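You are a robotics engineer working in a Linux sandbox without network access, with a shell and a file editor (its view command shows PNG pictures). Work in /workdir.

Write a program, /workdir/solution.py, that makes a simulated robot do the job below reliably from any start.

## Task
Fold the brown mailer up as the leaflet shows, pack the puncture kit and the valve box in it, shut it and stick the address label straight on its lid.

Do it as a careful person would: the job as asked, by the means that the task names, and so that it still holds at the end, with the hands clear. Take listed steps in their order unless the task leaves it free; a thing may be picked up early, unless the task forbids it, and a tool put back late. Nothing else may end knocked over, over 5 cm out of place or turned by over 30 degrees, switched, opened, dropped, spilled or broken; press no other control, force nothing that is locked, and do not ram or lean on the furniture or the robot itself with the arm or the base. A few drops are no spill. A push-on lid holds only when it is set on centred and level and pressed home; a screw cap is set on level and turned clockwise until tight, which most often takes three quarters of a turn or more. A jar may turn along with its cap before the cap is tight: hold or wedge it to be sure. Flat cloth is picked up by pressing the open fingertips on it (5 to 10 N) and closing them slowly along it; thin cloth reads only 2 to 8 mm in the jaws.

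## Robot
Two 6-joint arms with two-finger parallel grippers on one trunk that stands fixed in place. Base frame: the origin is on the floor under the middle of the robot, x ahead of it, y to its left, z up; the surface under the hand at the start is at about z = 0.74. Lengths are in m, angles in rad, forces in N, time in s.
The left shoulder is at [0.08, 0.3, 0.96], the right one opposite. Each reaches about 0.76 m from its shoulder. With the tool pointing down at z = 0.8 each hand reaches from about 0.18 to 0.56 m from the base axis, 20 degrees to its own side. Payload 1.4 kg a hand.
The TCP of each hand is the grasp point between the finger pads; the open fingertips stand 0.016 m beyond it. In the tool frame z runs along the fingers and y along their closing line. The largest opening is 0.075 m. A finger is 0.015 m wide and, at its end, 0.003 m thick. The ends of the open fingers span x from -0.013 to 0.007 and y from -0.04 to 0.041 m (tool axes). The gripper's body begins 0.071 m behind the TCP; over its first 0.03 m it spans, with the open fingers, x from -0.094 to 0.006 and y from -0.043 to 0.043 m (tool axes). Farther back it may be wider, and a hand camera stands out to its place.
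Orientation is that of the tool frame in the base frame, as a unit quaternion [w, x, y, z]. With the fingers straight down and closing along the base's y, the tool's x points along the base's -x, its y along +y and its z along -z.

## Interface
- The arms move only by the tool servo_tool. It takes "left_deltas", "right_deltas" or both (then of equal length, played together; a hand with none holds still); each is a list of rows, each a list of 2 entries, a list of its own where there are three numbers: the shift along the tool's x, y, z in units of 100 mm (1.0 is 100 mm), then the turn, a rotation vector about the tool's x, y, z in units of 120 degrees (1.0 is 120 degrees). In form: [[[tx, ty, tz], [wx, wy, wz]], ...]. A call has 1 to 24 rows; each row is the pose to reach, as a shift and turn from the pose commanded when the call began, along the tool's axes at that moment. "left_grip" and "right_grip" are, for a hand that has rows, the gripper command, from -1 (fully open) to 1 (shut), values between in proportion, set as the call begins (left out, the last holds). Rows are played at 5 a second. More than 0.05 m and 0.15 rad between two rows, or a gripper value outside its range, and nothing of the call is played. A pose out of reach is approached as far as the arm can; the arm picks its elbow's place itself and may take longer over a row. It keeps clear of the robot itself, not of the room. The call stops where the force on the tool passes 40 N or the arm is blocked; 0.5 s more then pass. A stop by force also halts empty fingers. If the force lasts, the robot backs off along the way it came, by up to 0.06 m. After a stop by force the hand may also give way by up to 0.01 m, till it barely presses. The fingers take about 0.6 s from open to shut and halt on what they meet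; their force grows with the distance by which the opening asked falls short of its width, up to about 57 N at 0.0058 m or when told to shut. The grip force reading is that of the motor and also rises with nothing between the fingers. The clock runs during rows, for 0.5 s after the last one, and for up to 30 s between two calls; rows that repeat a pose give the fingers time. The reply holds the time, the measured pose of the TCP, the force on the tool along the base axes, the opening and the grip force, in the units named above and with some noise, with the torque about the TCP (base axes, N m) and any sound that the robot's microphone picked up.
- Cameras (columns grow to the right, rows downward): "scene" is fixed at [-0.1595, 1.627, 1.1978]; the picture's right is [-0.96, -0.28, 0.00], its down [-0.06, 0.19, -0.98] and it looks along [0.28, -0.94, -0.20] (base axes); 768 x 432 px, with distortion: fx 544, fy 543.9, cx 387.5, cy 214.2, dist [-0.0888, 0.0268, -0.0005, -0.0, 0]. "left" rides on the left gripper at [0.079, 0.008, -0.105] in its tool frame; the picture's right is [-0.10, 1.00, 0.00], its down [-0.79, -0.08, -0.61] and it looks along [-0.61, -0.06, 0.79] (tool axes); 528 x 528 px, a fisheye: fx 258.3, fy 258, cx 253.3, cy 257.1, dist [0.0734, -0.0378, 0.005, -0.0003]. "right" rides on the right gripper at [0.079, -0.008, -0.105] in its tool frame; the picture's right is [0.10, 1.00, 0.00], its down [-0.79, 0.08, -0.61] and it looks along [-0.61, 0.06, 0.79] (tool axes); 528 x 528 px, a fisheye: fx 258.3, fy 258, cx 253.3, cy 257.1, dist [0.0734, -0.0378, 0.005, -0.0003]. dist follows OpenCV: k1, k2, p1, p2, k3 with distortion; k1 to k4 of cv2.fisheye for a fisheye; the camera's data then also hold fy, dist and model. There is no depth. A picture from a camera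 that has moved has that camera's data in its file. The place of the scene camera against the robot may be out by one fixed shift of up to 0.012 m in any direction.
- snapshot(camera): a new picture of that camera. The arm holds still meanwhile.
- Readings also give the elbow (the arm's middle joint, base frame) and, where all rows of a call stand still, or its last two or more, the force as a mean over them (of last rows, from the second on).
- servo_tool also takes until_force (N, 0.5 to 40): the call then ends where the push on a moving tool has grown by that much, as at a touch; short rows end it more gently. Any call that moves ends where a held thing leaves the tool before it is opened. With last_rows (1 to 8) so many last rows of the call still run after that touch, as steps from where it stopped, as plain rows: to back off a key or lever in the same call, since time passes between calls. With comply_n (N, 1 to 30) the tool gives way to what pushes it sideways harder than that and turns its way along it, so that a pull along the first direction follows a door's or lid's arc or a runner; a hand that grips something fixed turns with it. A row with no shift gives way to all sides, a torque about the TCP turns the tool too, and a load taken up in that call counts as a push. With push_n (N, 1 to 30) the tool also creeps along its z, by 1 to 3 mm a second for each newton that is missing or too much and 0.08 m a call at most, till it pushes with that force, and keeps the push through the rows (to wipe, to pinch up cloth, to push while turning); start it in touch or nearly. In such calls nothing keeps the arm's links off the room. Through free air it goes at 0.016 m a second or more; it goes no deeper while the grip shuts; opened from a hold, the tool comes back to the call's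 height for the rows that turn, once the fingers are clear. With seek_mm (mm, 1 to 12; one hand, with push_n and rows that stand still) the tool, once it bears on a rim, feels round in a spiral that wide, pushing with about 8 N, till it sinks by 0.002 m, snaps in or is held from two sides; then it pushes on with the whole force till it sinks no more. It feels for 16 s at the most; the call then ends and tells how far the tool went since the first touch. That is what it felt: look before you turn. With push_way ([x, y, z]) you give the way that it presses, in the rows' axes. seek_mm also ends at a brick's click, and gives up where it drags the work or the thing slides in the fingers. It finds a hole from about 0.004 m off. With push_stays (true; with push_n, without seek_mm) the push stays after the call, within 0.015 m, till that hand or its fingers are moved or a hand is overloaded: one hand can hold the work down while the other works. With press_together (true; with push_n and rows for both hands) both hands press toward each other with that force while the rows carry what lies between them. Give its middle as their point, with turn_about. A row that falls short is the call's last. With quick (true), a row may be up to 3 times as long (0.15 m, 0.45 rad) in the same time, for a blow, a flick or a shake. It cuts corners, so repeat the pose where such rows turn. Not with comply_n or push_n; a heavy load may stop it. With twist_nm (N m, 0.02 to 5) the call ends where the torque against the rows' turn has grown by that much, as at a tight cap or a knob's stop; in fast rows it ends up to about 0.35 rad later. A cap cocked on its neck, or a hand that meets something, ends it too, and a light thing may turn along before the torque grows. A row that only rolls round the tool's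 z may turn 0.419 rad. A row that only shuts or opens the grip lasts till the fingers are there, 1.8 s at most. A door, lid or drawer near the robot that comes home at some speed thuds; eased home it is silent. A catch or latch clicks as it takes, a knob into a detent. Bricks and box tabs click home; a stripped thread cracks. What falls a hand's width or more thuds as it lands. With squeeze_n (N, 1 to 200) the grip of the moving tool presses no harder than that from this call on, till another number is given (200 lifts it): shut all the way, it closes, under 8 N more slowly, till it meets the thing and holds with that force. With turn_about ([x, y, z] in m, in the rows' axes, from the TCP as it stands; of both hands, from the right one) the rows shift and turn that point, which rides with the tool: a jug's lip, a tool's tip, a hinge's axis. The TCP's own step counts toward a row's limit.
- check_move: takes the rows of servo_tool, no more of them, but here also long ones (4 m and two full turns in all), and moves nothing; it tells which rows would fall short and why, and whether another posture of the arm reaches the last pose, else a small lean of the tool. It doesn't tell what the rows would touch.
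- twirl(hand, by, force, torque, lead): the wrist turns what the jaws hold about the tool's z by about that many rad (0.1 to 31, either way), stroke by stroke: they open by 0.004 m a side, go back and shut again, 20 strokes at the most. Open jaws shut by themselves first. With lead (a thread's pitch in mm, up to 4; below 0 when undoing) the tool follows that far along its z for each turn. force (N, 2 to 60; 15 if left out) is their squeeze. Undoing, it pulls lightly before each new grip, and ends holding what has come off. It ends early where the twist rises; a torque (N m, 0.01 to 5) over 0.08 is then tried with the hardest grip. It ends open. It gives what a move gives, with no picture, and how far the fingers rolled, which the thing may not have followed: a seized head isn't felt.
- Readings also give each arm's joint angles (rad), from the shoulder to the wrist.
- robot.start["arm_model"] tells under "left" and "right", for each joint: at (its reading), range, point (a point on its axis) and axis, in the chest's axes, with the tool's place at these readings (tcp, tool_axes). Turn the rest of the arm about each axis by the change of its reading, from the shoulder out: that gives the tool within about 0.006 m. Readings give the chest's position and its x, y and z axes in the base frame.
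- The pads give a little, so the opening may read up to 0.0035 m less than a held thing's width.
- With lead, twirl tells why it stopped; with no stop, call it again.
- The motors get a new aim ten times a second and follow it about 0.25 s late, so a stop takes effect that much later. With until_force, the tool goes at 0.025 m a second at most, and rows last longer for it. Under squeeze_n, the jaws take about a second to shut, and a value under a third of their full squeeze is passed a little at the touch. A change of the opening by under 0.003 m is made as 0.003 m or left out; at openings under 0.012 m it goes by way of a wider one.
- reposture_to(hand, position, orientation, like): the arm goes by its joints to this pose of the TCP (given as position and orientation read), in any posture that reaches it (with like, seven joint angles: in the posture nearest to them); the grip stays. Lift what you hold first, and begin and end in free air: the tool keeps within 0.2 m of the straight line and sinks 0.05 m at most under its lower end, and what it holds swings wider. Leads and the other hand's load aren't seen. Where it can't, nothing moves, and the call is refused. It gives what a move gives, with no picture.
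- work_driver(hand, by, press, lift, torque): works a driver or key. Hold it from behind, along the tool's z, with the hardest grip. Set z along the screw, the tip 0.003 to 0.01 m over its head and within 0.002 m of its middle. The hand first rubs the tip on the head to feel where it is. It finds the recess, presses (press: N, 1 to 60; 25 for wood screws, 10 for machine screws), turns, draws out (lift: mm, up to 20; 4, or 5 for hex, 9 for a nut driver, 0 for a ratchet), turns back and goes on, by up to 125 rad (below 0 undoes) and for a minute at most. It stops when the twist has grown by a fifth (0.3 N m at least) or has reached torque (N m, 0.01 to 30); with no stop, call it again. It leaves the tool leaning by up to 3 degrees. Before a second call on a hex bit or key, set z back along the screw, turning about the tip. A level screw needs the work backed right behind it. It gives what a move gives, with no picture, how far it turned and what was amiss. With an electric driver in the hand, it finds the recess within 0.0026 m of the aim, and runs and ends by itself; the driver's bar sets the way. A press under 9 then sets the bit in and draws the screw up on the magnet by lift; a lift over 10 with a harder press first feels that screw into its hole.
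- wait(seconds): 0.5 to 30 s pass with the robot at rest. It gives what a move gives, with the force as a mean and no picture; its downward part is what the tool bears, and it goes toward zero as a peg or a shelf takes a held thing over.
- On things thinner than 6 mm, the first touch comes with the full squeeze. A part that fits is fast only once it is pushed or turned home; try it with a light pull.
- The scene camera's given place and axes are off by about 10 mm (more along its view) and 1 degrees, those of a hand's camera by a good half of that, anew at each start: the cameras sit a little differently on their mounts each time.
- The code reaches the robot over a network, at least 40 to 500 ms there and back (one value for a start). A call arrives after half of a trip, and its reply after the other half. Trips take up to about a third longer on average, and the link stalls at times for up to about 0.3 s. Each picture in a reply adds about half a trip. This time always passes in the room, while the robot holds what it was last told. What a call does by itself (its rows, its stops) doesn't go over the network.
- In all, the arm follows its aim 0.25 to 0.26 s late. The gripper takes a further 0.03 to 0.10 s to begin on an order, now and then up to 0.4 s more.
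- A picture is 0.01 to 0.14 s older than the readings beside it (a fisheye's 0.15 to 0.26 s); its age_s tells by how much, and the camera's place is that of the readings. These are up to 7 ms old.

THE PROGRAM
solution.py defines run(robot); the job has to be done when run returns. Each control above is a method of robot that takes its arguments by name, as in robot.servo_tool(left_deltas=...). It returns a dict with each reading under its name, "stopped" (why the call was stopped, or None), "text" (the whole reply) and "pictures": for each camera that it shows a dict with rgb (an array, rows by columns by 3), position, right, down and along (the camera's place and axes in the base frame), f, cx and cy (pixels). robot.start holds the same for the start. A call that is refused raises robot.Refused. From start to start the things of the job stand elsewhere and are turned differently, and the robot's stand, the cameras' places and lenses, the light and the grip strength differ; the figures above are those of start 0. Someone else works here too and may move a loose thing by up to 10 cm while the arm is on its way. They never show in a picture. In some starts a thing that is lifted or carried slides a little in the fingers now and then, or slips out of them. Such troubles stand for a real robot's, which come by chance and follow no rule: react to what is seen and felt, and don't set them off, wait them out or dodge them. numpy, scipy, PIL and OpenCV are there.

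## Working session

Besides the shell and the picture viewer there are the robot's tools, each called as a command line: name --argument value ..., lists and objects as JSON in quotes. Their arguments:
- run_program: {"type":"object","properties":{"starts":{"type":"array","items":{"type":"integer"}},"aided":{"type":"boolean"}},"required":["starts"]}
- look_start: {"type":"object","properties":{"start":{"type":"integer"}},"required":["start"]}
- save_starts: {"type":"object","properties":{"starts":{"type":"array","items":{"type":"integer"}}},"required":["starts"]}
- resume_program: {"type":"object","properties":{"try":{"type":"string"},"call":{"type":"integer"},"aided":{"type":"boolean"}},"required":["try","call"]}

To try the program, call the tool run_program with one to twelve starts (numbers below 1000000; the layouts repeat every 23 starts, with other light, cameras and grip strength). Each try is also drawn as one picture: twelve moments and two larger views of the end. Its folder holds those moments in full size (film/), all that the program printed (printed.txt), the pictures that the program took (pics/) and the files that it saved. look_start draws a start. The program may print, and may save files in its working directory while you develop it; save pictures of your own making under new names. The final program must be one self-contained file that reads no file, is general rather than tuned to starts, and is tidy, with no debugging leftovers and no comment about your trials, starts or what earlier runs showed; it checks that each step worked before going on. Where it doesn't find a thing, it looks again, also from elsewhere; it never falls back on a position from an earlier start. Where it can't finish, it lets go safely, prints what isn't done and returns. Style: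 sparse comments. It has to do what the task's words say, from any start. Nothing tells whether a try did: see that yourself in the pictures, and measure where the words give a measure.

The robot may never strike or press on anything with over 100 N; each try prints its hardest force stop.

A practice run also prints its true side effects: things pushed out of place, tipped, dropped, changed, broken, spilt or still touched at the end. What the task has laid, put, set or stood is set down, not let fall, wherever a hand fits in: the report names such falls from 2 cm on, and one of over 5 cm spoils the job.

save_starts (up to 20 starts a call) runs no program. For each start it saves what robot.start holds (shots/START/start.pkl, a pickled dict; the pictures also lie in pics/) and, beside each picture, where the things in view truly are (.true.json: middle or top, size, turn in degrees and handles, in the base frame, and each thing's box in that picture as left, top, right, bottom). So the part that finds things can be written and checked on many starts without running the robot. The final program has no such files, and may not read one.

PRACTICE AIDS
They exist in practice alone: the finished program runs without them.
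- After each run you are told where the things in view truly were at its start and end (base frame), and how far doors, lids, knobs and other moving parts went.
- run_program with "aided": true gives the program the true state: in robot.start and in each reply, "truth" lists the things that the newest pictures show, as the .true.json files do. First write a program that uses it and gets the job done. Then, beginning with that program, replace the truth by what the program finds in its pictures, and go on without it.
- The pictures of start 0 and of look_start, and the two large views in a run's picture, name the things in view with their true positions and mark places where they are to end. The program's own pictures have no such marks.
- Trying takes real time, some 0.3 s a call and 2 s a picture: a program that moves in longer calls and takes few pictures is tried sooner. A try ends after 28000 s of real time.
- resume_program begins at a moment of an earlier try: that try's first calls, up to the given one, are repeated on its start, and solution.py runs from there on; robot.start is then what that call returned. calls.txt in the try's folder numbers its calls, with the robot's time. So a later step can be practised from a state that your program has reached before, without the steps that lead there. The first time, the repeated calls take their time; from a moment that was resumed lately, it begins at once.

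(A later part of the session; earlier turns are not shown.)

```bash
cd /workdir/dev && cat p2_eyes.py
```

```text
# ---------------------------------------------------------------- cameras

class View:
    """A hand camera's picture, with its fisheye model and pose."""

    def __init__(self, picture):
        self.p = np.array(picture["position"], float)
        self.R = Rotation.from_matrix(np.array([picture[k] for k in ("right", "down", "along")]).T).as_matrix()
        self.f, self.c = vec(picture["f"], picture["fy"]), vec(picture["cx"], picture["cy"])
        self.k = np.array(picture["dist"], float)
        self.rgb = cv2.GaussianBlur(np.asarray(picture["rgb"], np.float32), (0, 0), 0.7)
        self.light = self.rgb.mean(2)
        self.brown = self.rgb[..., 0] - self.rgb[..., 2]

    def stretch(self, angle):
        s = angle * angle
        return 1 + s * (self.k[0] + s * (self.k[1] + s * (self.k[2] + s * self.k[3])))

    def project(self, points):
        X = (points - self.p) @ self.R
        r = np.maximum(np.hypot(X[..., 0], X[..., 1]), 1e-12)
        angle = np.minimum(np.arctan2(r, X[..., 2]), 1.7)
        return X[..., :2] * (angle * self.stretch(angle) / r)[..., None] * self.f + self.c

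    def rays(self, pixels):
        m = (pixels - self.c) / self.f
        d = np.maximum(norm(m), 1e-9)
        angle = d
        for _ in range(6):
            angle = d / self.stretch(angle)
        return np.concatenate([m * (np.sin(angle) / d)[..., None], np.cos(angle)[..., None]], -1) @ self.R.T

    def on_level(self, pixels, z):
        d = self.rays(pixels)
        return self.p + d * ((z - self.p[2]) / np.minimum(d[..., 2], -1e-3))[..., None]

    def inside(self, pixels):
        size = vec(*self.light.shape[::-1])
        return (norm((pixels - self.c) / self.f) < 1.13) & np.all((pixels > 2) & (pixels < size - 3), -1)

    def sample(self, image, pixels):
        return map_coordinates(image, [pixels[..., 1], pixels[..., 0]], order=1)


# ---------------------------------------------------------------- the mailer's shape

CARD = 3.0


def blank_panels():
    """name: (parent, point on the crease, its axis, outline), in mm on the flat blank."""
    def both(half):
        return half + [(-x, y) for x, y in half[::-1]]

    panels = {
        "base": (None, None, None, both([(83.2, -61.5), (83.2, 61.5)])),
        "front": ("base", (0, -61.5), (-1, 0), both([(12, -116.5), (80, -116.5), (80, -61.5)])),
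        "back": ("base", (0, 61.5), (1, 0), both([(80, 61.5), (80, 116.5)])),
        "lid": ("back", (0, 116.5), (1, 0), both([(72.5, 116.5), (72.5, 236.2)])),
        "tuck": ("lid", (0, 236.2), (1, 0), both([(68, 236.2), (68, 266), (62.3, 278.4), (50, 283.8)])),
    }
    ear = [(80, 64), (136.7, 64), (136.7, 100.5), (111, 112.8), (80, 114.8)]
    sides = {
        "front_ear": ("front", 80, [(x, -y) for x, y in ear[::-1]]),
        "back_ear": ("back", 80, ear),
        "outer": ("base", 83.2, [(83.2, -61.5), (138.3, -61.5), (138.3, 61.5), (83.2, 61.5)]),
        "top": ("outer", 138.3, [(138.3, -59.5), (145.1, -59.2), (145.1, 59.2), (138.3, 59.5)]),
        "inner": ("top", 145.1, [(145.1, -59.2), (198.6, -56.5), (198.6, 56.5), (145.1, 59.2)]),
        "wing": ("lid", 72, [(72, 120), (82, 124), (94, 132.3), (106.8, 149), (117.8, 170), (118, 213), (72, 229.3)]),
    }
    for s, end in ((1, "_r"), (-1, "_l")):
        for name, (parent, x, outline) in sides.items():
            panels[name + end] = (parent + end * (parent in sides), (s * x, 0), (0, -s),
                                  [(s * x, y) for x, y in outline[::s]])
    return panels


PANELS = blank_panels()
NAMES = list(PANELS)
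INDEX = {name: k for k, name in enumerate(NAMES)}
PARENT = [INDEX.get(PANELS[name][0]) for name in NAMES]
OUTLINES = [np.array(PANELS[name][3]) * MM for name in NAMES]
MOVES_WITH = np.eye(len(NAMES), dtype=bool)
for _k, _parent in enumerate(PARENT[1:], 1):
    MOVES_WITH[_k] |= MOVES_WITH[_parent]
SLOTS = [vec(x, y, 0) * MM for x in (-77.6, 77.6) for y in (-31.5, 31.5)]


def edge_samples():
    panel, points, outward = [], [], []
    for k, outline in enumerate(OUTLINES):
        for a, b in zip(outline, np.roll(outline, -1, 0)):
            notch = NAMES[k] == "front" and abs(a[0] + b[0]) < MM and abs(a[0]) < 20 * MM
            count = 0 if notch else int(norm(b - a) / (5 * MM))
            for t in (np.arange(count) + 0.5) / max(count, 1):
                panel.append(k)
                points.append([*(a + t * (b - a)), 0])
                outward.append(unit(vec(b[1] - a[1], a[0] - b[0], 0)))
    return np.array(panel), np.array(points), np.array(outward)


EDGE_PANEL, EDGE_POINT, EDGE_OUT = edge_samples()


class Shape:
    """The mailer at state (x, y, yaw, crease angles): a rigid pose for the mid-plane of each panel."""

    def __init__(self, state):
        self.state = state
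        self.R, self.t = [rz(state[2])], [vec(state[0], state[1], TABLE + CARD / 2 * MM)]
        self.pivot, self.axis = [self.t[0]], [UP]
        for k, name in enumerate(NAMES[1:], 1):
            R, t = self.R[PARENT[k]], self.t[PARENT[k]]
            point, axis = vec(*PANELS[name][1], 0) * MM, vec(*PANELS[name][2], 0)
            turned = R @ rot(axis * state[2 + k])
            self.R.append(turned)
            self.t.append(t + R @ point - turned @ point)
            self.pivot.append(t + R @ point)
            self.axis.append(R @ axis)
        self.R, self.t, self.pivot, self.axis = map(np.array, (self.R, self.t, self.pivot, self.axis))

    def at(self, name, x, y, z=0.0):
        return self.t[INDEX[name]] + self.R[INDEX[name]] @ vec(x, y, z) * MM

    def first_hit(self, origin, rays):
        """Distance to, and number of, the first panel on each ray (-1 for none)."""
        best, which = np.full(len(rays), np.inf), np.full(len(rays), -1)
        for k, outline in enumerate(OUTLINES):
            o, d = (origin - self.t[k]) @ self.R[k], rays @ self.R[k]
            reach = -o[2] / np.where(np.abs(d[:, 2]) < 1e-9, 1e-9, d[:, 2])
            hit = o[:2] + reach[:, None] * d[:, :2]
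            along = np.roll(outline, -1, 0) - outline
            normal = np.c_[along[:, 1], -along[:, 0]]
            ok = (reach > 0) & (reach < best) & np.all(hit @ normal.T <= (outline * normal).sum(1) + 1e-12, 1)
            best[ok], which[ok] = reach[ok], k
        return best, which

    def edges(self, view):
        """Visible edge points: sample numbers, places, pixels, outward image normals, and the panel behind."""
        R = self.R[EDGE_PANEL]
        points = np.einsum("nij,nj->ni", R, EDGE_POINT) + self.t[EDGE_PANEL]
        out, up = np.einsum("nij,nj->ni", R, EDGE_OUT), R[:, :, 2]
        sight = unit(points - view.p)
        across = unit(np.cross(np.cross(out, up), sight))
        across *= np.where((across * out).sum(1) < 0, -1, 1)[:, None]
        reach, _ = self.first_hit(view.p, sight)
        seen = reach > norm(points - view.p) - 4 * MM
        points = points + up * np.sign((across * up).sum(1))[:, None] * CARD / 2 * MM
        pixels = view.project(points)
        along = view.project(points + np.cross(out, up) * MM) - pixels
        normal = unit(np.c_[along[:, 1], -along[:, 0]])
        normal *= np.sign(((view.project(points + across * MM) - pixels) * normal).sum(1))[:, None]
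        k = np.flatnonzero(seen & view.inside(pixels) & (norm(along) > 0.2))
        behind = self.first_hit(view.p, view.rays(pixels[k] + 2 * normal[k]))[1]
        further = self.first_hit(view.p, view.rays(pixels[k] + 7 * normal[k]))[1]
        return k, points[k], pixels[k], normal[k], np.where(behind < 0, further, behind)

    def motion(self, points, panels):
        """How points on the given panels move with the state."""
        swing = np.cross(self.axis[None], points[:, None] - self.pivot[None]) * MOVES_WITH[panels][..., None]
        return np.concatenate([np.broadcast_to(np.eye(3)[:2], (len(points), 2, 3)), swing], 1)


# ---------------------------------------------------------------- estimating

STATE = 2 + len(NAMES)
CAL = len(CAL_MEAN)
PLAY_SD = vec(1.5, 1.5, 1.5, 2.5, 2.5, 4) * 1e-3


def peak(score, steps):
    """Sub-step place and height of each row's maximum."""
    rows, k = np.arange(len(score)), np.clip(score.argmax(1), 1, score.shape[1] - 2)
    a, b, c = score[rows, k - 1], score[rows, k], score[rows, k + 1]
    return steps[k] + (steps[1] - steps[0]) * np.clip((a - c) / np.minimum(2 * (a - 2 * b + c), -1e-6), -1, 1), b


class Eyes:
    """One Gaussian belief over the mailer's state and both arms' calibration, refined by every picture."""

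    def __init__(self, body):
        self.body = body
        self.x = np.r_[np.zeros(STATE), CAL_MEAN, CAL_MEAN]
        self.P = np.diag(np.r_[np.full(STATE, 1e-4), CAL_SD, CAL_SD] ** 2)

    @property
    def shape(self):
        return Shape(self.x[:STATE])

    def cal_slice(self, arm):
        start = STATE + CAL * (arm.side < 0)
        return slice(start, start + CAL)

    def doubt(self, k, sd, value=None):
        self.P[k, :] = self.P[:, k] = 0
        self.P[k, k] = sd ** 2
        if value is not None:
            self.x[k] = value

    def expect(self, sd=8, **angles):
        for name, angle in angles.items():
            self.doubt(2 + INDEX[name], rad(sd), None if angle is None else rad(angle))

    def moved(self, shift=3 * MM, turn=2, pose=(None,) * 3):
        for k, sd in enumerate((shift, shift, rad(turn))):
            self.doubt(k, sd, pose[k])

    def angle(self, name):
        return deg(self.x[2 + INDEX[name]])

    def view(self, arm, picture=None):
        view = View(picture or self.body.robot.snapshot(camera=arm.name)["pictures"][arm.name])
        R = view.R @ arm.mount[1].T
        view.arm, view.way, view.gap = arm, arm.way.copy(), arm.gap
        view.q = inverse(arm.side, view.p - R @ arm.mount[0], R)
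        view.p, view.R = self.camera(view, arm.cal, np.zeros(6))
        return view

    def camera(self, view, cal, play):
        arm = view.arm
        tip, R = forward(arm.side, view.q + arm.slack(view.q, view.way, cal) + play)
        return tip + R @ (arm.mount[0] + cal[18:21]), R @ rot(cal[21:24]) @ arm.mount[1]

    def camera_motion(self, view):
        """How the camera shifts and turns with the calibration and with the joints' play."""
        points, axes = joint_axes(view.arm.side, view.q)
        joints = np.c_[np.cross(axes, view.p - points), axes].T
        R, none = view.R @ view.arm.mount[1].T, np.zeros((3, 3))
        sag = gravity_torque(view.arm.side, view.q)
        return np.hstack([joints, -joints * sag, -joints * view.way, np.vstack([R, none]), np.vstack([none, R])]), joints

    def outline_matches(self, view, shape, reach):
        """Points of the outline against the background, and the pixels where the picture has them."""
        k, points, pixels, normal, behind = shape.edges(view)
        free = behind < 0
        k, points, pixels, normal = k[free], points[free], pixels[free], normal[free]
        steps = np.arange(-reach - 3, reach + 3.1, 0.5)
        line = pixels[:, None] + normal[:, None] * steps[None, :, None]
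        brown, light = view.sample(view.brown, line), view.sample(view.light, line)
        tint = brown / (light + 8)
        card = (tint[:, :-12] > 0.3) & (light[:, :-12] > 45) & (tint[:, 12:] < 0.6 * tint[:, :-12])
        score = np.where(card & (light[:, 12:] > 0.45 * light[:, :-12]), brown[:, 4:-8] - brown[:, 8:-4], 0)
        offset, height = peak(score * np.exp(-0.5 * (steps[6:-6] / (1.5 * reach)) ** 2), steps[6:-6])
        ok = height > 8
        return EDGE_PANEL[k][ok], points[ok], normal[ok], (pixels + normal * offset[:, None])[ok]

    def fit(self, views, reaches=(12, 8, 5, 3, 3)):
        """Refine the belief so that the model's edges lie on those in the views."""
        n = len(self.x)
        prior = np.r_[self.x, np.zeros(6 * len(views))]
        info = np.diag(np.r_[np.zeros(n), np.tile(PLAY_SD ** -2, len(views))])
        info[:n, :n] = np.linalg.inv(self.P)
        x = prior.copy()

        def place(i, view):
            view.p, view.R = self.camera(view, x[self.cal_slice(view.arm)], x[n + 6 * i:n + 6 * i + 6])

        for reach in reaches:
            shape, found = Shape(x[:STATE]), []
            for i, view in enumerate(views):
                place(i, view)
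                panels, points, normal, target = self.outline_matches(view, shape, reach)
                found.append((panels, np.einsum("nji,nj->ni", shape.R[panels], points - shape.t[panels]), normal, target))
            for _ in range(3):
                shape, H, g, errors = Shape(x[:STATE]), info.copy(), info @ (x - prior), []
                for i, (view, (panels, local, normal, target)) in enumerate(zip(views, found)):
                    place(i, view)
                    points = np.einsum("nij,nj->ni", shape.R[panels], local) + shape.t[panels]
                    error = ((view.project(points) - target) * normal).sum(1)
                    slope = np.stack([((view.project(points + d) - target) * normal).sum(1) - error
                                      for d in np.eye(3) * 1e-5], 1) / 1e-5
                    by_camera = -np.c_[slope, np.cross(points - view.p, slope)]
                    by_cal, by_play = self.camera_motion(view)
                    J = np.zeros((len(points), len(x)))
                    J[:, :STATE] = np.einsum("nkj,nj->nk", shape.motion(points, panels), slope)
                    J[:, self.cal_slice(view.arm)] = by_camera @ by_cal
                    J[:, n + 6 * i:n + 6 * i + 6] = by_camera @ by_play
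                    scale = np.hypot(reach / 5, 0.4 * MM * norm(slope))
                    weight = 1 / (1 + (error / scale) ** 2) / (2 * scale) ** 2
                    H += J.T @ (J * weight[:, None])
                    g += J.T @ (weight * error)
                    errors.append(error / scale)
                x -= np.linalg.solve(H, g)
        for i, view in enumerate(views):
            place(i, view)
        self.x, self.P = x[:n], np.linalg.inv(H)[:n, :n]
        for arm in self.body.arms:
            self.body.rebase(arm, self.x[self.cal_slice(arm)].copy())
        return int((np.abs(np.concatenate(errors)) < 1.5).sum())
```

```bash
cd /workdir/dev && cat p3_room.py p4_plan.py
```

```text
# ---------------------------------------------------------------- keeping clear

# Balls (x, y, z, radius) in mm from the fingertip, in the tool's axes.
FINGER_BALLS = vec((0, 2, -4, 4), (0, 3, -15, 6), (-10, 3, -22, 6), (-2, 6, -32, 8), (-20, 5, -36, 7), (-4, 10, -50, 10),
                   (-22, 9, -52, 9), (-40, 6, -50, 8), (-6, 13, -72, 13), (-30, 13, -72, 13), (-55, 10, -70, 11),
                   (-72, 8, -72, 9), (-87, 6, -76, 7))
BODY_BALLS = vec(*[(x, y, -102, 16) for x in (-79, -56, -32, -9) for y in (-28, 0, 28)],
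                 (0, 0, -141, 11), (30, 0, -139, 13), (60, 0, -137, 14), (91, 0, -135, 22),
                 (-44, 0, -135, 29), (-44, 0, -160, 29), (-44, 0, -185, 29))
RADII = np.r_[FINGER_BALLS[:, 3], FINGER_BALLS[:, 3], BODY_BALLS[:, 3], 33, 33, 34, [36] * 7] * MM
FINGERS = 2 * len(FINGER_BALLS)
LINK = np.arange(len(RADII)) >= FINGERS + len(BODY_BALLS) - 4
# The robot keeps its own links farther apart than it does its hands.
KEEP_OFF = 0.014 * LINK
WIDE = 0.075


def hand_balls(tip, R, gap):
    finger = FINGER_BALLS[:, :3] * MM
    local = np.vstack([finger, finger * vec(1, -1, 1), BODY_BALLS[:, :3] * MM])
    local = local + np.multiply.outer(gap, np.outer(np.repeat([0.5, -0.5, 0], [len(finger)] * 2 + [len(BODY_BALLS)]), (0, 1, 0)))
    return tip[..., None, :] + local @ np.swapaxes(R, -1, -2)


def balls(side, q, gap):
    """Centres of the balls that cover a hand and its forearm."""
    points, axes, R = chain(side, q)
    elbow, knuckle, wrist = (points[..., k, None, :] for k in (2, 3, 4))
    return np.concatenate([hand_balls(points[..., 5, :] + R @ HAND, R, gap),
                           wrist - side * axes[..., 4, None, :] * vec([0.045], [0.062]), (wrist + knuckle) / 2,
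                           knuckle + (elbow - knuckle) * np.linspace(0, 1, 7)[:, None]], -2)


class Block:
    """An upright box."""

    def __init__(self, x, y, yaw, size, floor=TABLE):
        self.centre, self.yaw, self.half = vec(x, y, floor + size[2] / 2), yaw, vec(*size) / 2

    def distance(self, points):
        return norm(np.maximum(np.abs((points - self.centre) @ rz(self.yaw)) - self.half, 0))

    def outline(self):
        steps = np.linspace(-1, 1, 7)
        edge = np.array([(x, y, 0) for x in steps for y in steps if max(abs(x), abs(y)) == 1])
        return self.centre + (edge * self.half) @ rz(-self.yaw)


SHELF = Block(0, 0, 0, (0.3, 0.84, 0.063), 0.83)


def card_distance(shape, points, without=()):
    best = np.full(points.shape[:-1], np.inf)
    for k, outline in enumerate(OUTLINES):
        if NAMES[k] not in without:
            local = (points - shape.t[k]) @ shape.R[k]
            along = unit(np.roll(outline, -1, 0) - outline)
            normal = np.c_[along[:, 1], -along[:, 0]]
            beyond = (local[..., :2] @ normal.T - (outline * normal).sum(1)).max(-1)
            best = np.minimum(best, np.hypot(np.maximum(beyond, 0), local[..., 2]))
    return best - CARD / 2 * MM


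def apart(a, b):
    """Least room between two arms' balls; b may hold several poses."""
    pad = RADII + KEEP_OFF
    b = b.reshape(-1, 3)
    squares = (a * a).sum(-1)[..., None] + (b * b).sum(-1) - 2 * a @ b.T
    return (np.sqrt(np.maximum(squares, 0)) - pad[:, None] - np.resize(pad, len(b))).min((-1, -2))


class Room:
    """What the arms must stay clear of, and ways round it."""

    def __init__(self, body, eyes):
        self.body, self.eyes = body, eyes
        self.blocks = {}
        self.table = vec((0.2, -0.45), (0.75, 0.5))

    def on_table(self, points):
        """How far the points are inside the part of the table that is known to be clear."""
        return np.minimum(points[..., :2] - self.table[0], self.table[1] - points[..., :2]).min(-1)

    def other(self, arm):
        return self.body.arms[arm.side > 0]

    def standing(self, arm):
        return balls(arm.side, inverse(arm.side, *arm.aim), arm.gap)

    def free(self, centres, without=()):
        """Room between the balls and everything but the mailer, the other arm and, for fingers, the table."""
        room = SHELF.distance(centres) - 0.012
        room[..., FINGERS:] = np.minimum(room, centres[..., 2] - TABLE)[..., FINGERS:]
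        room[..., 0] = np.minimum(room[..., 0], self.on_table(centres[..., 0, :]) + 0.02 + 10 * np.maximum(centres[..., 0, 2] - TABLE - 8 * MM, 0))
        for name, block in self.blocks.items():
            if name not in without:
                room = np.minimum(room, block.distance(centres))
        return (room - RADII).min(-1)

    def clearance(self, arm, q, gap, without=()):
        centres = balls(arm.side, q, gap)
        near = np.minimum(card_distance(self.eyes.shape, centres, without), centres[..., 2] - TABLE) - RADII
        return np.minimum.reduce([near.min(-1), self.free(centres, without), apart(centres, self.standing(self.other(arm)))])

    def home(self, arm):
        return vec(0.27, 0.34 * arm.side, 0.97), DOWN

    def route(self, arm, goal, gap, without=(), margin=0.018):
        """Joint angles along a short way to the goal that keeps clear; it may be tight only near its ends."""
        side, poses = arm.side, [arm.aim, goal, self.home(arm)]
        for (tip, R), length in product(poses[:2], (0.03, 0.07, 0.13, 0.22)):
            back = unit((foot(side) - tip) * vec(1, 1, 0))
            for way in (UP, -R[:, 2], unit(UP + back), unit(UP - self.eyes.shape.R[0][:, 1])):
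                poses.append((tip + length * way, R))
            poses.append((tip + length * UP + 0.3 * length * back, tool(deg(np.arctan2(-back[1], -back[0])), 25)))
        nodes = np.array([inverse(side, *pose) for pose in poses])
        nodes = np.vstack([nodes[:2], nodes[2:][leeway(nodes[2:]) > 0.03]])
        ends = balls(side, nodes[:2], gap)
        tight = self.clearance(arm, nodes[:2], gap, without) - 1.5 * MM
        marks = balls(side, nodes, gap)[:, [0, FINGERS - 1, FINGERS + 15, -10]]
        lengths = norm(marks[:, None] - marks[None]).max(-1) + 0.02 * norm(nodes[:, None] - nodes[None])

        def steps(i, j):
            return nodes[i] + np.linspace(0, 1, int(lengths[i, j] / 0.008) + 2)[1:, None] * (nodes[j] - nodes[i])

        def lack(i, j):
            q = steps(i, j)
            gone = norm(balls(side, q, gap)[:, None, :FINGERS] - ends[None, :, :FINGERS]).max(-1)
            needed = np.minimum(margin, (tight + 0.12 * gone).min(1))
            return max(0, (needed - self.clearance(arm, q, gap, without)).max())

        queue, reached = [(0, 0, False, [0])], set()
        while True:
            _, cost, checked, way = heappop(queue)
            if way[-1] in reached:
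                continue
            if not checked and len(way) > 1:
                cost += 100 * lack(*way[-2:])
                heappush(queue, (cost + lengths[way[-1], 1], cost, True, way))
                continue
            if way[-1] == 1:
                log("   route", way, "cost %.2f" % cost, "tight", tight * 1e3)  # DEV
                return np.vstack([steps(i, j) for i, j in zip(way, way[1:])])
            reached.add(way[-1])
            for j in set(range(len(nodes))) - reached:
                onward = cost + lengths[way[-1], j] + 0.02
                heappush(queue, (onward + lengths[j, 1], onward, False, way + [j]))

    def go(self, arm, tip, R, gap=None, without=(), speed=0.14):
        """Take the hand to a pose through free air, opening it to gap on the way."""
        gap = arm.gap if gap is None else gap
        way = self.route(arm, (tip, R), gap, without)
        self.body.play({arm: list(zip(*forward(arm.side, way)))}, speed, {arm: 1 - 2 * gap / WIDE})


# ---------------------------------------------------------------- choosing how to do a step

# A fingertip pose in the mailer's frame, with the jaws' gap and the force to exert.
Key = namedtuple("Key", "tip R gap push")
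Plan = namedtuple("Plan", "score arm way seat")
TILTS = np.array([tool(*a) for a in product(range(0, 360, 30), (-20, 0, 20, 40), (-45, -30, -15, 0, 15, 30, 45))])
ENOUGH = 0.02


def stacked(keys):
    return Key(*map(np.array, zip(*keys)))


def placed(key, pose):
    """The key's fingertip pose in the room, for a mailer at pose (x, y, yaw)."""
    turn = rz(pose[..., 2])
    return apply(turn, key.tip) + pose[..., :3] * vec(1, 1, 0) + TABLE * UP, turn @ key.R


def stylus(point, R, push=(0, 0, 0)):
    """The shut fingers with their lowest corner at point (mm)."""
    corner = vec(-6 * np.tanh(20 * R[2, 0]), 0, 0)
    return Key((vec(*point) - R @ corner) * MM, R, 0.0, vec(*push))


def bent(state, **angles):
    state = state.copy()
    for name, angle in angles.items():
        state[2 + INDEX[name]] = rad(angle)
    return state


def from_card(centres, states, without=(), skip=0):
    """Room between balls in the mailer's frame and the card in any of the states; skip leaves the fingertips out."""
    keep = np.flatnonzero((np.arange(centres.shape[-2]) >= FINGERS) | (np.arange(centres.shape[-2]) % (FINGERS // 2) >= skip))
    points = centres[..., keep, :] + TABLE * UP
    near = np.min([card_distance(Shape(np.r_[0, 0, 0, state[3:]]), points, without) for state in states], 0)
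    return (np.minimum(near, points[..., 2] - TABLE) - RADII[keep]).min(-1)


class Options:
    """The ways of doing a step and of holding the mailer meanwhile, as far as the mailer itself allows them."""

    def __init__(self, step, state):
        self.step = step
        ways = step.ways()
        keys = stacked([stacked(step.keys(way)) for way in ways])
        merit = np.array([step.merit(way) for way in ways]) + step.room(hand_balls(*keys[:3]), state)
        best = np.argsort(-merit)[:step.choices]
        best = best[merit[best] > 0]
        self.ways, self.keys, self.merit = [ways[k] for k in best], Key(*(a[best] for a in keys)), merit[best]
        if step.seats:
            seats = stacked([stylus(point, R) for point in step.seats for R in TILTS])
            room = from_card(hand_balls(*seats[:3]), step.sweep(state), skip=3)
            self.seats, self.seat_room = Key(*(a[room > 3 * MM] for a in seats)), 2 * room[room > 3 * MM]

    @staticmethod
    def ease(room, arm, keys, pose):
        q = inverse(arm.side, *placed(keys, pose))
        centres = balls(arm.side, q, keys.gap)
        return np.minimum(0.1 * leeway(q), room.free(centres)), centres

    def survey(self, room, poses):
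        """The working hand's room at each of many poses of the mailer."""
        best, keys = np.zeros(len(poses)), Key(*(a[:24] for a in self.keys))
        for arm in room.body.arms:
            ease = 0.1 * leeway(inverse(arm.side, *placed(keys, poses[:, None, None]))).min(-1)
            for k in range(len(keys.tip)):
                hope = np.minimum(ease[:, k], min(2 * self.merit[k], 1.5 * ENOUGH))
                i = np.flatnonzero(hope > best + MM)
                free = self.ease(room, arm, Key(*(a[k] for a in keys)), poses[i, None])[0].min(-1, initial=1)
                best[i] = np.maximum(best[i], np.minimum(hope[i], free))
        return best

    def best(self, room, pose):
        found = []
        for arm in room.body.arms:
            ease, centres = self.ease(room, arm, self.keys, pose)
            ease = ease.min(1)
            found += [(min(e, ENOUGH, m) + 0.1 * (min(e, 0.05) + m), arm, k, centres[k])
                      for k, (e, m) in enumerate(zip(ease, self.merit))]
        best, seats = Plan(-1, None, None, None), {}
        for score, arm, k, worker in sorted(found, key=lambda f: -f[0])[:6]:
            seat = None
            if self.step.seats and score > best.score:
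                if arm not in seats:
                    ease, centres = self.ease(room, room.other(arm), self.seats, pose)
                    ease = np.minimum(ease, self.seat_room)
                    some = np.argsort(-ease)[:400]
                    seats[arm] = some, ease[some], centres[some]
                some, ease, centres = seats[arm]
                ease = np.minimum(ease, apart(centres, worker)) - self.step.unsuited(self.ways[k], self.seats.tip[some])
                seat = Key(*(a[some[ease.argmax()]] for a in self.seats))
                score = min(score, min(ease.max(), ENOUGH) + 0.2 * ease.max())
            if score > best.score:
                best = Plan(score, arm, self.ways[k], seat)
        return best


# ---------------------------------------------------------------- where to put the mailer

GRID = np.stack(np.meshgrid(np.arange(0.26, 0.63, 0.015), np.arange(-0.24, 0.34, 0.015), rad(np.arange(-180, 180, 7.5)),
                            indexing="ij"), -1)
CORNERS = vec(*product((-0.083, 0.083), (-0.062, 0.062), [0]))


def wrap(angle):
    return (angle + np.pi) % (2 * np.pi) - np.pi


def between(a, b, count):
    step = b - a
    step[2] = wrap(step[2])
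    return a + np.linspace(0, 1, count)[:, None] * step


def travel(a, b):
    return norm((b - a)[..., :2]) + 0.15 * np.abs(wrap((b - a)[..., 2]))


class Floor:
    """The poses to which the mailer, folded as it is, can be slid without meeting anything."""

    def __init__(self, room, state):
        self.room, self.start = room, state[:3]
        shape, cell = Shape(np.r_[0, 0, 0, state[3:]]), 2 * MM
        outside = np.ones((400, 400), np.uint8)
        for R, t, outline in zip(shape.R, shape.t, OUTLINES):
            cv2.fillConvexPoly(outside, np.int32(np.round((outline @ R[:2, :2].T + t[:2]) / cell + 200)), 0)
        self.field, self.cell = cv2.distanceTransform(outside, cv2.DIST_L2, 5) * cell, cell
        self.least = min(0.014, self.clearance(self.start) - 2 * MM)
        self.poses = np.vstack([GRID.reshape(-1, 3), self.start])
        clear = self.clearance(self.poses)
        index = np.arange(len(self.poses) - 1).reshape(GRID.shape[:3])
        near = np.flatnonzero(travel(self.start, self.poses) < 0.03)
        pairs = [(index[1:], index[:-1]), (index[:, 1:], index[:, :-1]), (index, np.roll(index, 1, 2)),
                 (near, np.full_like(near, len(self.poses) - 1))]
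        a, b = (np.concatenate([pair[k].ravel() for pair in pairs]) for k in (0, 1))
        tight = np.minimum(clear[a], clear[b])
        a, b, tight = (v[tight > self.least] for v in (a, b, tight))
        cost = (travel(self.poses[a], self.poses[b]) + 1e-6) * (1 + 200 * np.maximum(0.025 - tight, 0))
        self.cost, self.before = dijkstra(coo_matrix((cost, (a, b)), (len(clear),) * 2), False, len(clear) - 1, True)
        self.cost[clear < 0.014] = np.inf

    def clearance(self, poses):
        points = np.vstack([block.outline() for block in self.room.blocks.values()] + [vec(0.1, 0, 0)])
        local = (points - poses[..., None, :]) @ rz(poses[..., 2])
        cells = np.clip(np.round(local[..., :2] / self.cell + 200).astype(int), 0, 399)
        feet = CORNERS @ rz(-poses[..., 2]) + poses[..., None, :]
        return np.minimum(self.field[cells[..., 1], cells[..., 0]].min(-1), self.room.on_table(feet).min(-1) + 0.015)

    def next_stop(self, goal, most):
        """The farthest pose on the way to the goal that one straight slide reaches."""
        way = [goal]
        while self.before[way[-1]] >= 0:
            way.append(self.before[way[-1]])
        least = min(self.clearance(self.poses[way]).min(), 0.02) - 3 * MM
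        for pose in self.poses[way[:-1]]:
            if travel(self.start, pose) <= most and self.clearance(between(self.start, pose, 15)).min() > least:
                return pose
        return self.poses[way[-2]]

    def place_for(self, options, later=()):
        """The nearest pose at which a step has room, preferably one that suits the later steps too."""
        spots = np.flatnonzero(np.isfinite(self.cost[:-1]) & (np.indices(GRID.shape[:3]).reshape(3, -1) % 2 == 0).all(0))
        poses = self.poses[spots]
        lack = 2 * ENOUGH - options.survey(self.room, poses)
        cost = self.cost[spots] + 40 * lack
        some = np.argsort(cost)[:250]
        for other in later:
            cost[some] += 10 * np.clip(ENOUGH - other.survey(self.room, poses[some]), 0, ENOUGH)
        best = -1, None
        for k in some[np.argsort(cost[some])[:25]]:
            best = max(best, (options.best(self.room, poses[k]).score, spots[k]))
            if best[0] > ENOUGH:
                break
        return best


PRESS_POINTS = {"base": [(x, y) for x in (-65, 65) for y in (-42, 42)], "front": [(-45, -92), (45, -92)],
                "back": [(-45, 90), (45, 90)], "lid": [(x, y) for x in (-52, 52) for y in (150, 212)],
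                "outer_l": [(-115, -35), (-115, 35)], "outer_r": [(115, -35), (115, 35)],
                "inner_l": [(-175, 0)], "inner_r": [(175, 0)]}


def sliders(room, state, goal):
    """A fingertip of each hand on the flat card, to slide it to the goal: their room, and their keys."""
    flat = [name for name in PRESS_POINTS if (np.abs(state[3:][MOVES_WITH[INDEX[name]][1:]]) < rad(12)).all()]
    keys = stacked([stylus((*point, CARD), R) for name in flat for point in PRESS_POINTS[name] for R in TILTS[TILTS[:, 2, 2] < -0.8]])
    merit = 2 * from_card(hand_balls(*keys[:3]), [state], skip=3)
    poses, found = between(state[:3], goal, 3), []
    for arm in room.body.arms:
        ease, centres = Options.ease(room, arm, Key(*(a[:, None] for a in keys)), poses)
        ease = np.minimum(ease.min(1), np.minimum(merit, 0.035)) - 0.02 * keys.R[:, 2, 2] - 0.02
        order = np.argsort(-ease)
        point = order // (TILTS[:, 2, 2] < -0.8).sum()
        some = np.concatenate([order[point == p][:3] for p in np.unique(point)])
        found.append((some, ease[some], centres[some]))
    (a, ease_a, left), (b, ease_b, right) = found
    lever = norm(keys.tip[a][:, None] - keys.tip[b])
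    score = np.minimum(np.minimum.outer(ease_a, ease_b), (lever - 0.13) / 2)
    for j in range(len(b)):
        score[:, j] = np.min([score[:, j]] + [apart(left[:, k], right[j, k]) for k in range(3)], 0)
    i, j = np.unravel_index((score - 0.02 * lever).argmax(), score.shape)
    return score[i, j], [Key(*(v[k] for v in keys)) for k in (a[i], b[j])]
```

```bash
cd /workdir/dev && cat p5_steps.py p6_job.py x_common.py e10.py e11.py off.py lg.sh show.py
```

```text
# ---------------------------------------------------------------- the steps

class Side:
    """Poses for work at one side of the mailer: the jaws close along u, which runs outward; lengths in mm."""

    def __init__(self, out, flip, along, pitch):
        self.turn, self.flip, self.along, self.pitch = rz(rad(out)), flip, along, pitch

    def key(self, u, z, lean, gap=0, push=(0, 0)):
        """The end of the outer finger at (u, z), the hand leaning outward."""
        R = self.turn @ tool(90 * self.flip, self.pitch, lean * self.flip)
        corner = vec(6 * np.sign(self.pitch), -self.flip * gap / 2, 0)
        return Key((self.turn @ vec(u, self.along, z) - R @ corner) * MM, R, gap * MM, self.turn @ vec(push[0], 0, push[1]))

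    def lift(self, hinge, length, force=8):
        """Raise a flat panel's edge a little by the grip of one fingertip."""
        edge, key = hinge + length, partial(self.key, lean=5, gap=75)
        return [key(edge + 9, 10), key(edge + 5, 0), key(edge + 5, 0, push=(0, -3)), key(edge, 0, push=(-force, -6))] + [
            key(edge - z * z / (2 * length), z, push=(-force, min(z / 4, 2.5) - force * z / length))
            for z in (4, 8, 12, 16, 20, 25, 30, 34)] + [key(edge + 12, 25)]

    def sweep(self, hinge, length, angle, lean, force, depth=11):
        """The shut fingers behind a panel at angle: its edge bears on their side until their end bears on it."""
        slope = rad(min(lean - 9, 90 - angle))
        c, s = np.cos(rad(angle)), np.sin(rad(angle))
        u = hinge + length * c + 3.5 * np.cos(slope) - depth * np.sin(slope)
        z = 1.5 + length * s - 3.5 * np.sin(slope) - depth * np.cos(slope)
        return self.key(u, z, lean, 0, force * vec(-np.cos(slope), np.sin(slope)))


class Step:
    choices = 60
    seats = ()
    touches = ()

    def merit(self, way):
        return -1e-4 * abs(way.pitch)

    def unsuited(self, way, seats):
        return 0

    def room(self, centres, state):
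        return np.minimum(ENOUGH, 2 * from_card(centres, [state], self.touches, skip=6).min(-1) + 8 * MM)


def sides(out, alongs, pitches=(-20, -10, 0, 10, 20, 30)):
    return [Side(out, *way) for way in product((1, -1), alongs, pitches)]


class FrontWall(Step):
    name = "front wall"
    seats = [(x, y, CARD) for x in (-50, 0, 50) for y in (15, 40)]
    touches = ("front", "front_ear_l", "front_ear_r")

    def ways(self):
        return sides(-90, (-35, 35))

    def sweep(self, state):
        return [bent(state, front=a) for a in (90, 130, 172)]

    def under(self, way):
        return [way.key(126, 10, 38), way.key(120, 0, 38), way.key(113, 0, 38, 0, (-2, -1))]

    def over(self, way):
        return [way.sweep(61.5, 55, a, 38, 6) for a in (18, 26, 35, 45, 58, 72, 86, 100, 115, 130, 145, 160, 170)]

    def keys(self, way):
        return way.lift(61.5, 55)[::5] + self.under(way)[1:2] + self.over(way)[3::3]

    def do(self, job, arm, way):
        job.crack(arm, way.lift(61.5, 55), "front")
        job.approach(arm, self.under(way)[0])
        job.follow(arm, self.under(way)[1:], 0.02)
        job.bear(arm, self.over(way))


class TuckEdge(Step):
    name = "tuck flap's edge"
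    seats = [(x, y, CARD) for x in (-50, 0, 50) for y in (130, 160, 190)]
    touches = ("tuck",)

    def ways(self):
        return sides(90, (-35, 0, 35))

    def sweep(self, state):
        return [state]

    def keys(self, way):
        return way.lift(236.2, 47.6)[::5]

    def do(self, job, arm, way):
        job.crack(arm, way.lift(236.2, 47.6), "tuck")


class BackWall(Step):
    name = "back wall"
    seats = [(s * x, y, CARD) for s in (1, -1) for x in (112, 128) for y in (-35, -15)]
    touches = ("back", "lid", "tuck", "wing_l", "wing_r", "back_ear_l", "back_ear_r")

    def ways(self):
        return sides(90, (-40, 40))

    def unsuited(self, way, seats):
        return seats[:, 0] * way.along > 0

    def sweep(self, state):
        return [bent(state, back=a) for a in (60, 90, 110, 125, 140, 155)] + [bent(state, back=168, lid=-18)]

    def under(self, way):
        return [way.key(293, 10, 35), way.key(289, 1, 35), way.key(280, 1.5, 35), way.key(274, 12, 40), way.key(255, 22, 45),
                way.key(200, 18, 50), way.key(140, 15, 50), way.key(100, 20, 50)]

    def over(self, way):
        return [way.sweep(61.5, 42, a, lean, a / 30) for a, lean in
                ((60, 50), (80, 45), (100, 40), (120, 35), (140, 30), (155, 30), (168, 30))]

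    def keys(self, way):
        return self.under(way)[1::2] + self.over(way)[::2]

    def do(self, job, arm, way):
        job.approach(arm, self.under(way)[0])
        job.follow(arm, self.under(way)[1:4], 0.02)
        for key in self.under(way)[4:]: job.follow(arm, [key], 0.05); peek()
        for key in self.over(way): job.follow(arm, [key], 0.05)
        peek()
        job.follow(arm, self.over(way)[::-1] + [way.key(120, 45, 50)], 0.08)


# ---------------------------------------------------------------- the job

class Job:
    def __init__(self, robot):
        self.body = Body(robot)
        self.eyes = Eyes(self.body)
        self.room = Room(self.body, self.eyes)

    @property
    def state(self):
        return self.eyes.x[:STATE].copy()

    def look(self, arm, reaches=(12, 8, 5, 3, 3)):
        view = self.eyes.view(arm)
        n = self.eyes.fit([view], reaches)
        report(self, n, [view])  # DEV
        return n

    def follow(self, arm, keys, speed, **options):
        turn = rz(self.state[2])
        path = [(*placed(key, self.state), turn @ key.push) for key in keys]
        return self.body.play({arm: path}, speed, {arm: 1 - 2 * keys[0].gap / WIDE}, **options)

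    def bear(self, arm, keys, speed=0.05, most=20):
        """Follow the keys against a resistance, pushing harder or softer than they say as it turns out to need."""
        extra = 0
        for key in keys:
            force = np.clip(norm(key.push) + extra, 0.01, most)
            if not self.follow(arm, [key._replace(push=unit(key.push) * force)], speed):
                break
            extra = force + np.clip(0.8 * arm.shortfall(unit(arm.push)), -3, 3) - norm(key.push)
            log("    bear %.1f" % force)  # DEV
        return force

    def approach(self, arm, key):
        """Bring the hand to a key in free air, and set it right by a look from there."""
        self.room.go(arm, *placed(key, self.state), key.gap)
        self.body.settle(arm)
        self.look(arm)
        self.follow(arm, [key], 0.03)
        self.body.settle(arm)

    def park(self, arm):
        self.room.go(arm, *self.room.home(arm))

    def hold(self, arm, seat):
        self.approach(arm, seat._replace(tip=seat.tip + 10 * MM * UP))
        self.follow(arm, [seat, seat._replace(push=-28 * UP)], 0.02)
        self.eyes.moved()

    def unhold(self, arm, seat):
        self.follow(arm, [seat, seat._replace(tip=seat.tip + 10 * MM * UP)], 0.04)
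        self.eyes.moved(1.5 * MM, 1)

    def crack(self, arm, keys, panel):
        self.approach(arm, keys[0])
        self.follow(arm, keys[1:3], 0.02)
        self.follow(arm, keys[3:4], 0.01)
        self.follow(arm, keys[4:-1], 0.04)
        self.follow(arm, keys[-1:], 0.05)
        self.eyes.moved(1.5 * MM, 1)
        self.eyes.expect(5, **{panel: 8})

    def slide(self, goal, keys):
        """Slide the mailer under a fingertip of each hand."""
        arms, start = self.body.arms, self.state[:3]
        self.park(arms[1])
        for arm, key in zip(arms, keys):
            self.approach(arm, key._replace(tip=key.tip + 10 * MM * UP))

        def both(poses, lift, press, speed):
            self.body.play({arm: [(tip + lift * UP, R, -press * UP) for tip, R in zip(*placed(key, poses))]
                            for arm, key in zip(arms, keys)}, speed)

        both(start[None], 0, 0, 0.02)
        both(start[None], 0, 5, 0.02)
        both(between(start, goal, 12), 0, 5, 0.06)
        both(goal[None], 0, 0, 0.03)
        both(goal[None], 0.02, 0, 0.04)
        self.eyes.moved(8 * MM, 4, goal)
        self.eyes.fit([self.eyes.view(arm) for arm in arms], (30, 20, 12, 8, 5, 3, 3))
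        report(self, 0)  # DEV
        log("  slid to", self.state[:2] * 1e3, deg(self.state[2]), "goal", goal[:2] * 1e3, deg(goal[2]))  # DEV

    def make_room(self, options, later):
        """Slide the mailer, if need be, to where the step can be done."""
        goal = None
        for _ in range(14):
            plan = options.best(self.room, self.state)
            floor = Floor(self.room, self.state)
            if plan.score > 0.8 * ENOUGH:
                break
            if goal is None or not np.isfinite(floor.cost[goal]):
                hope, goal = floor.place_for(options, later)
                log("  place", plan.score, hope, floor.poses[goal, :2] * 1e3, deg(floor.poses[goal, 2]))  # DEV
            if goal is None or plan.score > hope - 3 * MM or travel(floor.start, floor.poses[goal]) < 0.008:
                break
            for most in (0.22, 0.14, 0.08, 0.04):
                stop = floor.next_stop(goal, most)
                score, keys = sliders(self.room, self.state, stop)
                if score > 0.012:
                    break
            log("  sliders", most, score, [k.tip * 1e3 for k in keys])  # DEV
            self.slide(stop, keys)
        return plan

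    def perform(self, step, later=()):
        plan = self.make_room(Options(step, self.state), [Options(s, self.state) for s in later])
        log("PLAN", step.name, "%.1f" % (plan.score * 1e3), plan.arm.name, describe(plan))  # DEV
        holder = self.room.other(plan.arm)
        self.park(plan.arm)
        self.hold(holder, plan.seat)
        step.do(self, plan.arm, plan.way)
        sync(self)  # DEV
        self.park(plan.arm)
        self.unhold(holder, plan.seat)


RESUME = None
def describe(plan):
    w = plan.way
    out = {k: v for k, v in vars(w).items() if np.isscalar(v)} if hasattr(w, "__dict__") else w
    if plan.seat is not None:
        R = plan.seat.R
        return out, "seat", plan.seat.tip * 1e3, "z", np.round(R[:, 2], 2).tolist(), "x", np.round(R[:, 0], 2).tolist()
    return out
def overlay(J, view):
    im = np.clip(view.rgb[..., ::-1], 0, 255).astype(np.uint8); im = cv2.resize(im, None, fx=2, fy=2, interpolation=cv2.INTER_CUBIC)
    k, pts, pix, nor, beh = J.eyes.shape.edges(view)
    for p, b in zip(pix, beh): cv2.circle(im, (int(round(p[0] * 2 + 0.5)), int(round(p[1] * 2 + 0.5))), 1, (0, 255, 0) if b < 0 else (255, 128, 0), -1)
    tip, R = view.arm.pose
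    for s in (1, -1):
        for x in (-6, 6):
            p = view.project(tip + R @ vec(x * MM, s * view.gap / 2, 0)); cv2.circle(im, (int(round(p[0] * 2 + 0.5)), int(round(p[1] * 2 + 0.5))), 2, (0, 0, 255), -1)
    return im[::-1, ::-1]
def report(job, n, views=()):
    for v in views: cv2.imwrite("ov_%03d_%s.jpg" % (CALLS[0], v.arm.name[0]), overlay(job, v))
    x = job.eyes.x; t = true_pose() if "brown mailer" in TRUTH else x[:3]
    bad = {k: (round(job.eyes.angle(k)), round(TRUTH[k]["now"])) for k in NAMES[1:] if k in TRUTH and abs(job.eyes.angle(k) - TRUTH[k]["now"]) > 2.5}
    log("  fit", n, "off", (x[:2] - t[:2]) * 1e3, "%.1f" % ((deg(x[2] - t[2]) + 180) % 360 - 180), bad)
def sync(job):
    job.eyes.expect(3, **{k: TRUTH[k]["now"] for k in NAMES[1:] if k in TRUTH and abs(job.eyes.angle(k) - TRUTH[k]["now"]) > 2})
    job.eyes.moved(2 * MM, 1)
def peek(camera="scene"):
    B.robot.snapshot(camera=camera)
def mark(name):
    J.body.robot = None
    import sys, types
    m = sys.modules.setdefault(Job.__module__, types.ModuleType(Job.__module__))
    for k, v in list(globals().items()):
        if isinstance(v, type) and not hasattr(m, k): setattr(m, k, v)
    pickle.dump((CALLS[0], J, dict(TRUTH), dict(LASTT)), open(name + ".pkl", "wb"))
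    J.body.robot = SPY
    print("mark", name, CALLS[0]); log("MARK", name, CALLS[0])
def calibrate():
    E.moved(3 * MM, 1, true_pose())
    for name, key, size in (("feeder", "label feeder", (0.125, 0.125, 0.08)), ("kit", "puncture kit", (0.095, 0.05, 0.016)), ("valves", "valve box", (0.085, 0.045, 0.016))):
        if key in TRUTH:
            t = TRUTH[key]; J.room.blocks[name] = Block(*t["centre"][:2], rad(t["yaw"]), size); log(name, t)
    views = [E.view(a, B.robot.start['pictures'][a.name]) for a in B.arms]
    E.fit(views, (30, 22, 16, 10, 6, 4, 3))
    for a, o in ((B.right, B.left), (B.left, B.right)):
        s = a.side
        J.park(o)
        for d, h, p, l in (((0.03, 0.04, 0.17), -20, 5, 0), ((0.05, 0.08, 0.1), -70, 15, 0), ((0, 0.05, 0.09), 20, 20, -20), ((0, 0.02, 0.05), -40, 20, 0)):
            t = vec(*E.x[:2], TABLE) + vec(d[0], s * d[1], d[2]); Rt = tool(s * h, p, s * l)
            while not a.reaches(t, Rt): t = t + 0.01 * unit(vec(0.25, s * 0.3, t[2]) - t)
            J.room.go(a, t, Rt, 0)
            J.look(a, (20, 14, 8, 5, 3, 3))
def run(robot):
    global B, E, J, SPY
    SPY = Spy(robot)
    if RESUME:
        import base64, io
        class U(pickle.Unpickler):
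            def find_class(s, m, n): return globals()[n] if n in globals() and not m.startswith("numpy") else super().find_class(m, n)
        CALLS[0], J, t, l = U(io.BytesIO(base64.b64decode(RESUME))).load()
        TRUTH.update(t); LASTT.update(l); J.body.robot = SPY
    else:
        J = Job(SPY)
    B, E = J.body, J.eyes
    try: main()
    finally: pickle.dump(REC, open('rec.pkl', 'wb'))
def main():
    calibrate(); mark("cal")
    J.perform(FrontWall(), [TuckEdge(), BackWall()]); peek(); mark("front")
    J.perform(TuckEdge()); peek(); mark("tuck")
    J.perform(BackWall()); peek(); mark("back")
def main():
    arm = B.right; step = FrontWall(); way = Side(-90, 1, 35, 0)
    B.shift(B.left, 0, push=(0, 0, -30))
    for k in range(4):
        J.crack(arm, way.lift(61.5, 55), "front")
        if TRUTH["front"]["now"] > 6: break
    mark("cracked")
    J.approach(arm, step.under(way)[0])
    J.follow(arm, step.under(way)[1:], 0.02)
    J.bear(arm, step.over(way))
    J.eyes.view(arm); peek()
    for k in step.over(way)[:4:-2] + [way.key(95, 50, 35)]: J.follow(arm, [k._replace(push=k.push*0)], 0.08)
    B.robot.wait(seconds=5); B.shift(arm, 0); peek()
# offline helpers: load solution as module with a fake robot
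import pickle,sys,os,json,glob,time,types
os.chdir('/workdir/tmp')
S=types.ModuleType('S'); sys.modules['S']=S
exec(compile(open('/workdir/solution.py').read(),'solution.py','exec'),S.__dict__)
np=S.np
S.log=print
def truth(n):
    T={}
    for f in glob.glob(f'/workdir/shots/{n}/**/*.true.json',recursive=True):
        d=json.load(open(f))
        for t in (d if isinstance(d,list) else d['things']): T[t['name']]=t
    return T
def job(n,true=True):
    r=types.SimpleNamespace(start=pickle.load(open(f'/workdir/shots/{n}/start.pkl','rb')))
    J=S.Job(r); T=truth(n)
    if true:
        t=T['brown mailer']; J.eyes.moved(0.003,1,(t['centre'][0],t['centre'][1],np.radians(t['yaw'])))
        for name,key,size in (("feeder","label feeder",(0.125,0.125,0.08)),("kit","puncture kit",(0.095,0.05,0.016)),("valves","valve box",(0.085,0.045,0.016))):
            if key in T: J.room.blocks[name]=S.Block(*T[key]['centre'][:2],np.radians(T[key]['yaw']),size)
    return J,T
def why(J,arm,keys,st):
    q=S.inverse(arm.side,*S.placed(keys,st)); c=S.balls(arm.side,q,keys.gap)
    out={'lee':round(float(S.leeway(q).min()),2)}
    for n,d in [('shelf',S.SHELF.distance(c)-0.012),('table',np.where(np.arange(c.shape[-2])>=S.FINGERS,c[...,2]-S.TABLE,1))]+[(n,b.distance(c)) for n,b in J.room.blocks.items()]:
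        d=d-S.RADII; i=np.unravel_index(d.argmin(),d.shape); 
        if d.min()<0.03: out[n]=(round(d.min()*1e3),tuple(map(int,i)))
    return out
#!/bin/bash
# lg.sh [from-pattern] [max lines]
d=$(ls -d /workdir/runs/* | sort | tail -1); [ -n "$3" ] && d=$(ls -d /workdir/runs/$3*)
awk -v p="${1:-.}" '$0 ~ p {f=1} f' $d/log.txt | grep -v "^ *route\| snap [a-z]* $" | cut -c1-190 | sed 's/  */ /g' | head -${2:-80}
import sys,glob,cv2,numpy as np,os
def last(): return sorted(glob.glob('/workdir/runs/*'),key=lambda d:int(os.path.basename(d).split('_')[0]))[-1]
if __name__=='__main__':
    # show.py [run] [first] [last] [cols] [size]
    a=sys.argv[1:]+[None]*5
    d=last() if a[0] in (None,'-') else glob.glob(f'/workdir/runs/{int(a[0]):03d}_*')[0]
    fs=[f for f in sorted(glob.glob(d+'/pics/*.png')) if not os.path.basename(f).startswith('000')]
    fs=fs[int(a[1] or 0):int(a[2]) if a[2] not in (None,'-') else None]; cols=int(a[3] or 4); S=int(a[4] or 440)
    ims=[]
    for f in fs:
        im=cv2.imread(f)
        if 'scene' in f:
            im=im[:,120:552]
        else: im=im[::-1,::-1]
        im=cv2.resize(im,(S,S),interpolation=cv2.INTER_AREA); cv2.putText(im,os.path.basename(f)[:-4],(3,16),0,0.55,(0,255,255),1); ims.append(im)
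    while len(ims)%cols: ims.append(ims[0]*0)
    cv2.imwrite('/workdir/tmp/a.png',np.vstack([np.hstack(ims[i:i+cols]) for i in range(0,len(ims),cols)]))
    print(d,len(fs))
```

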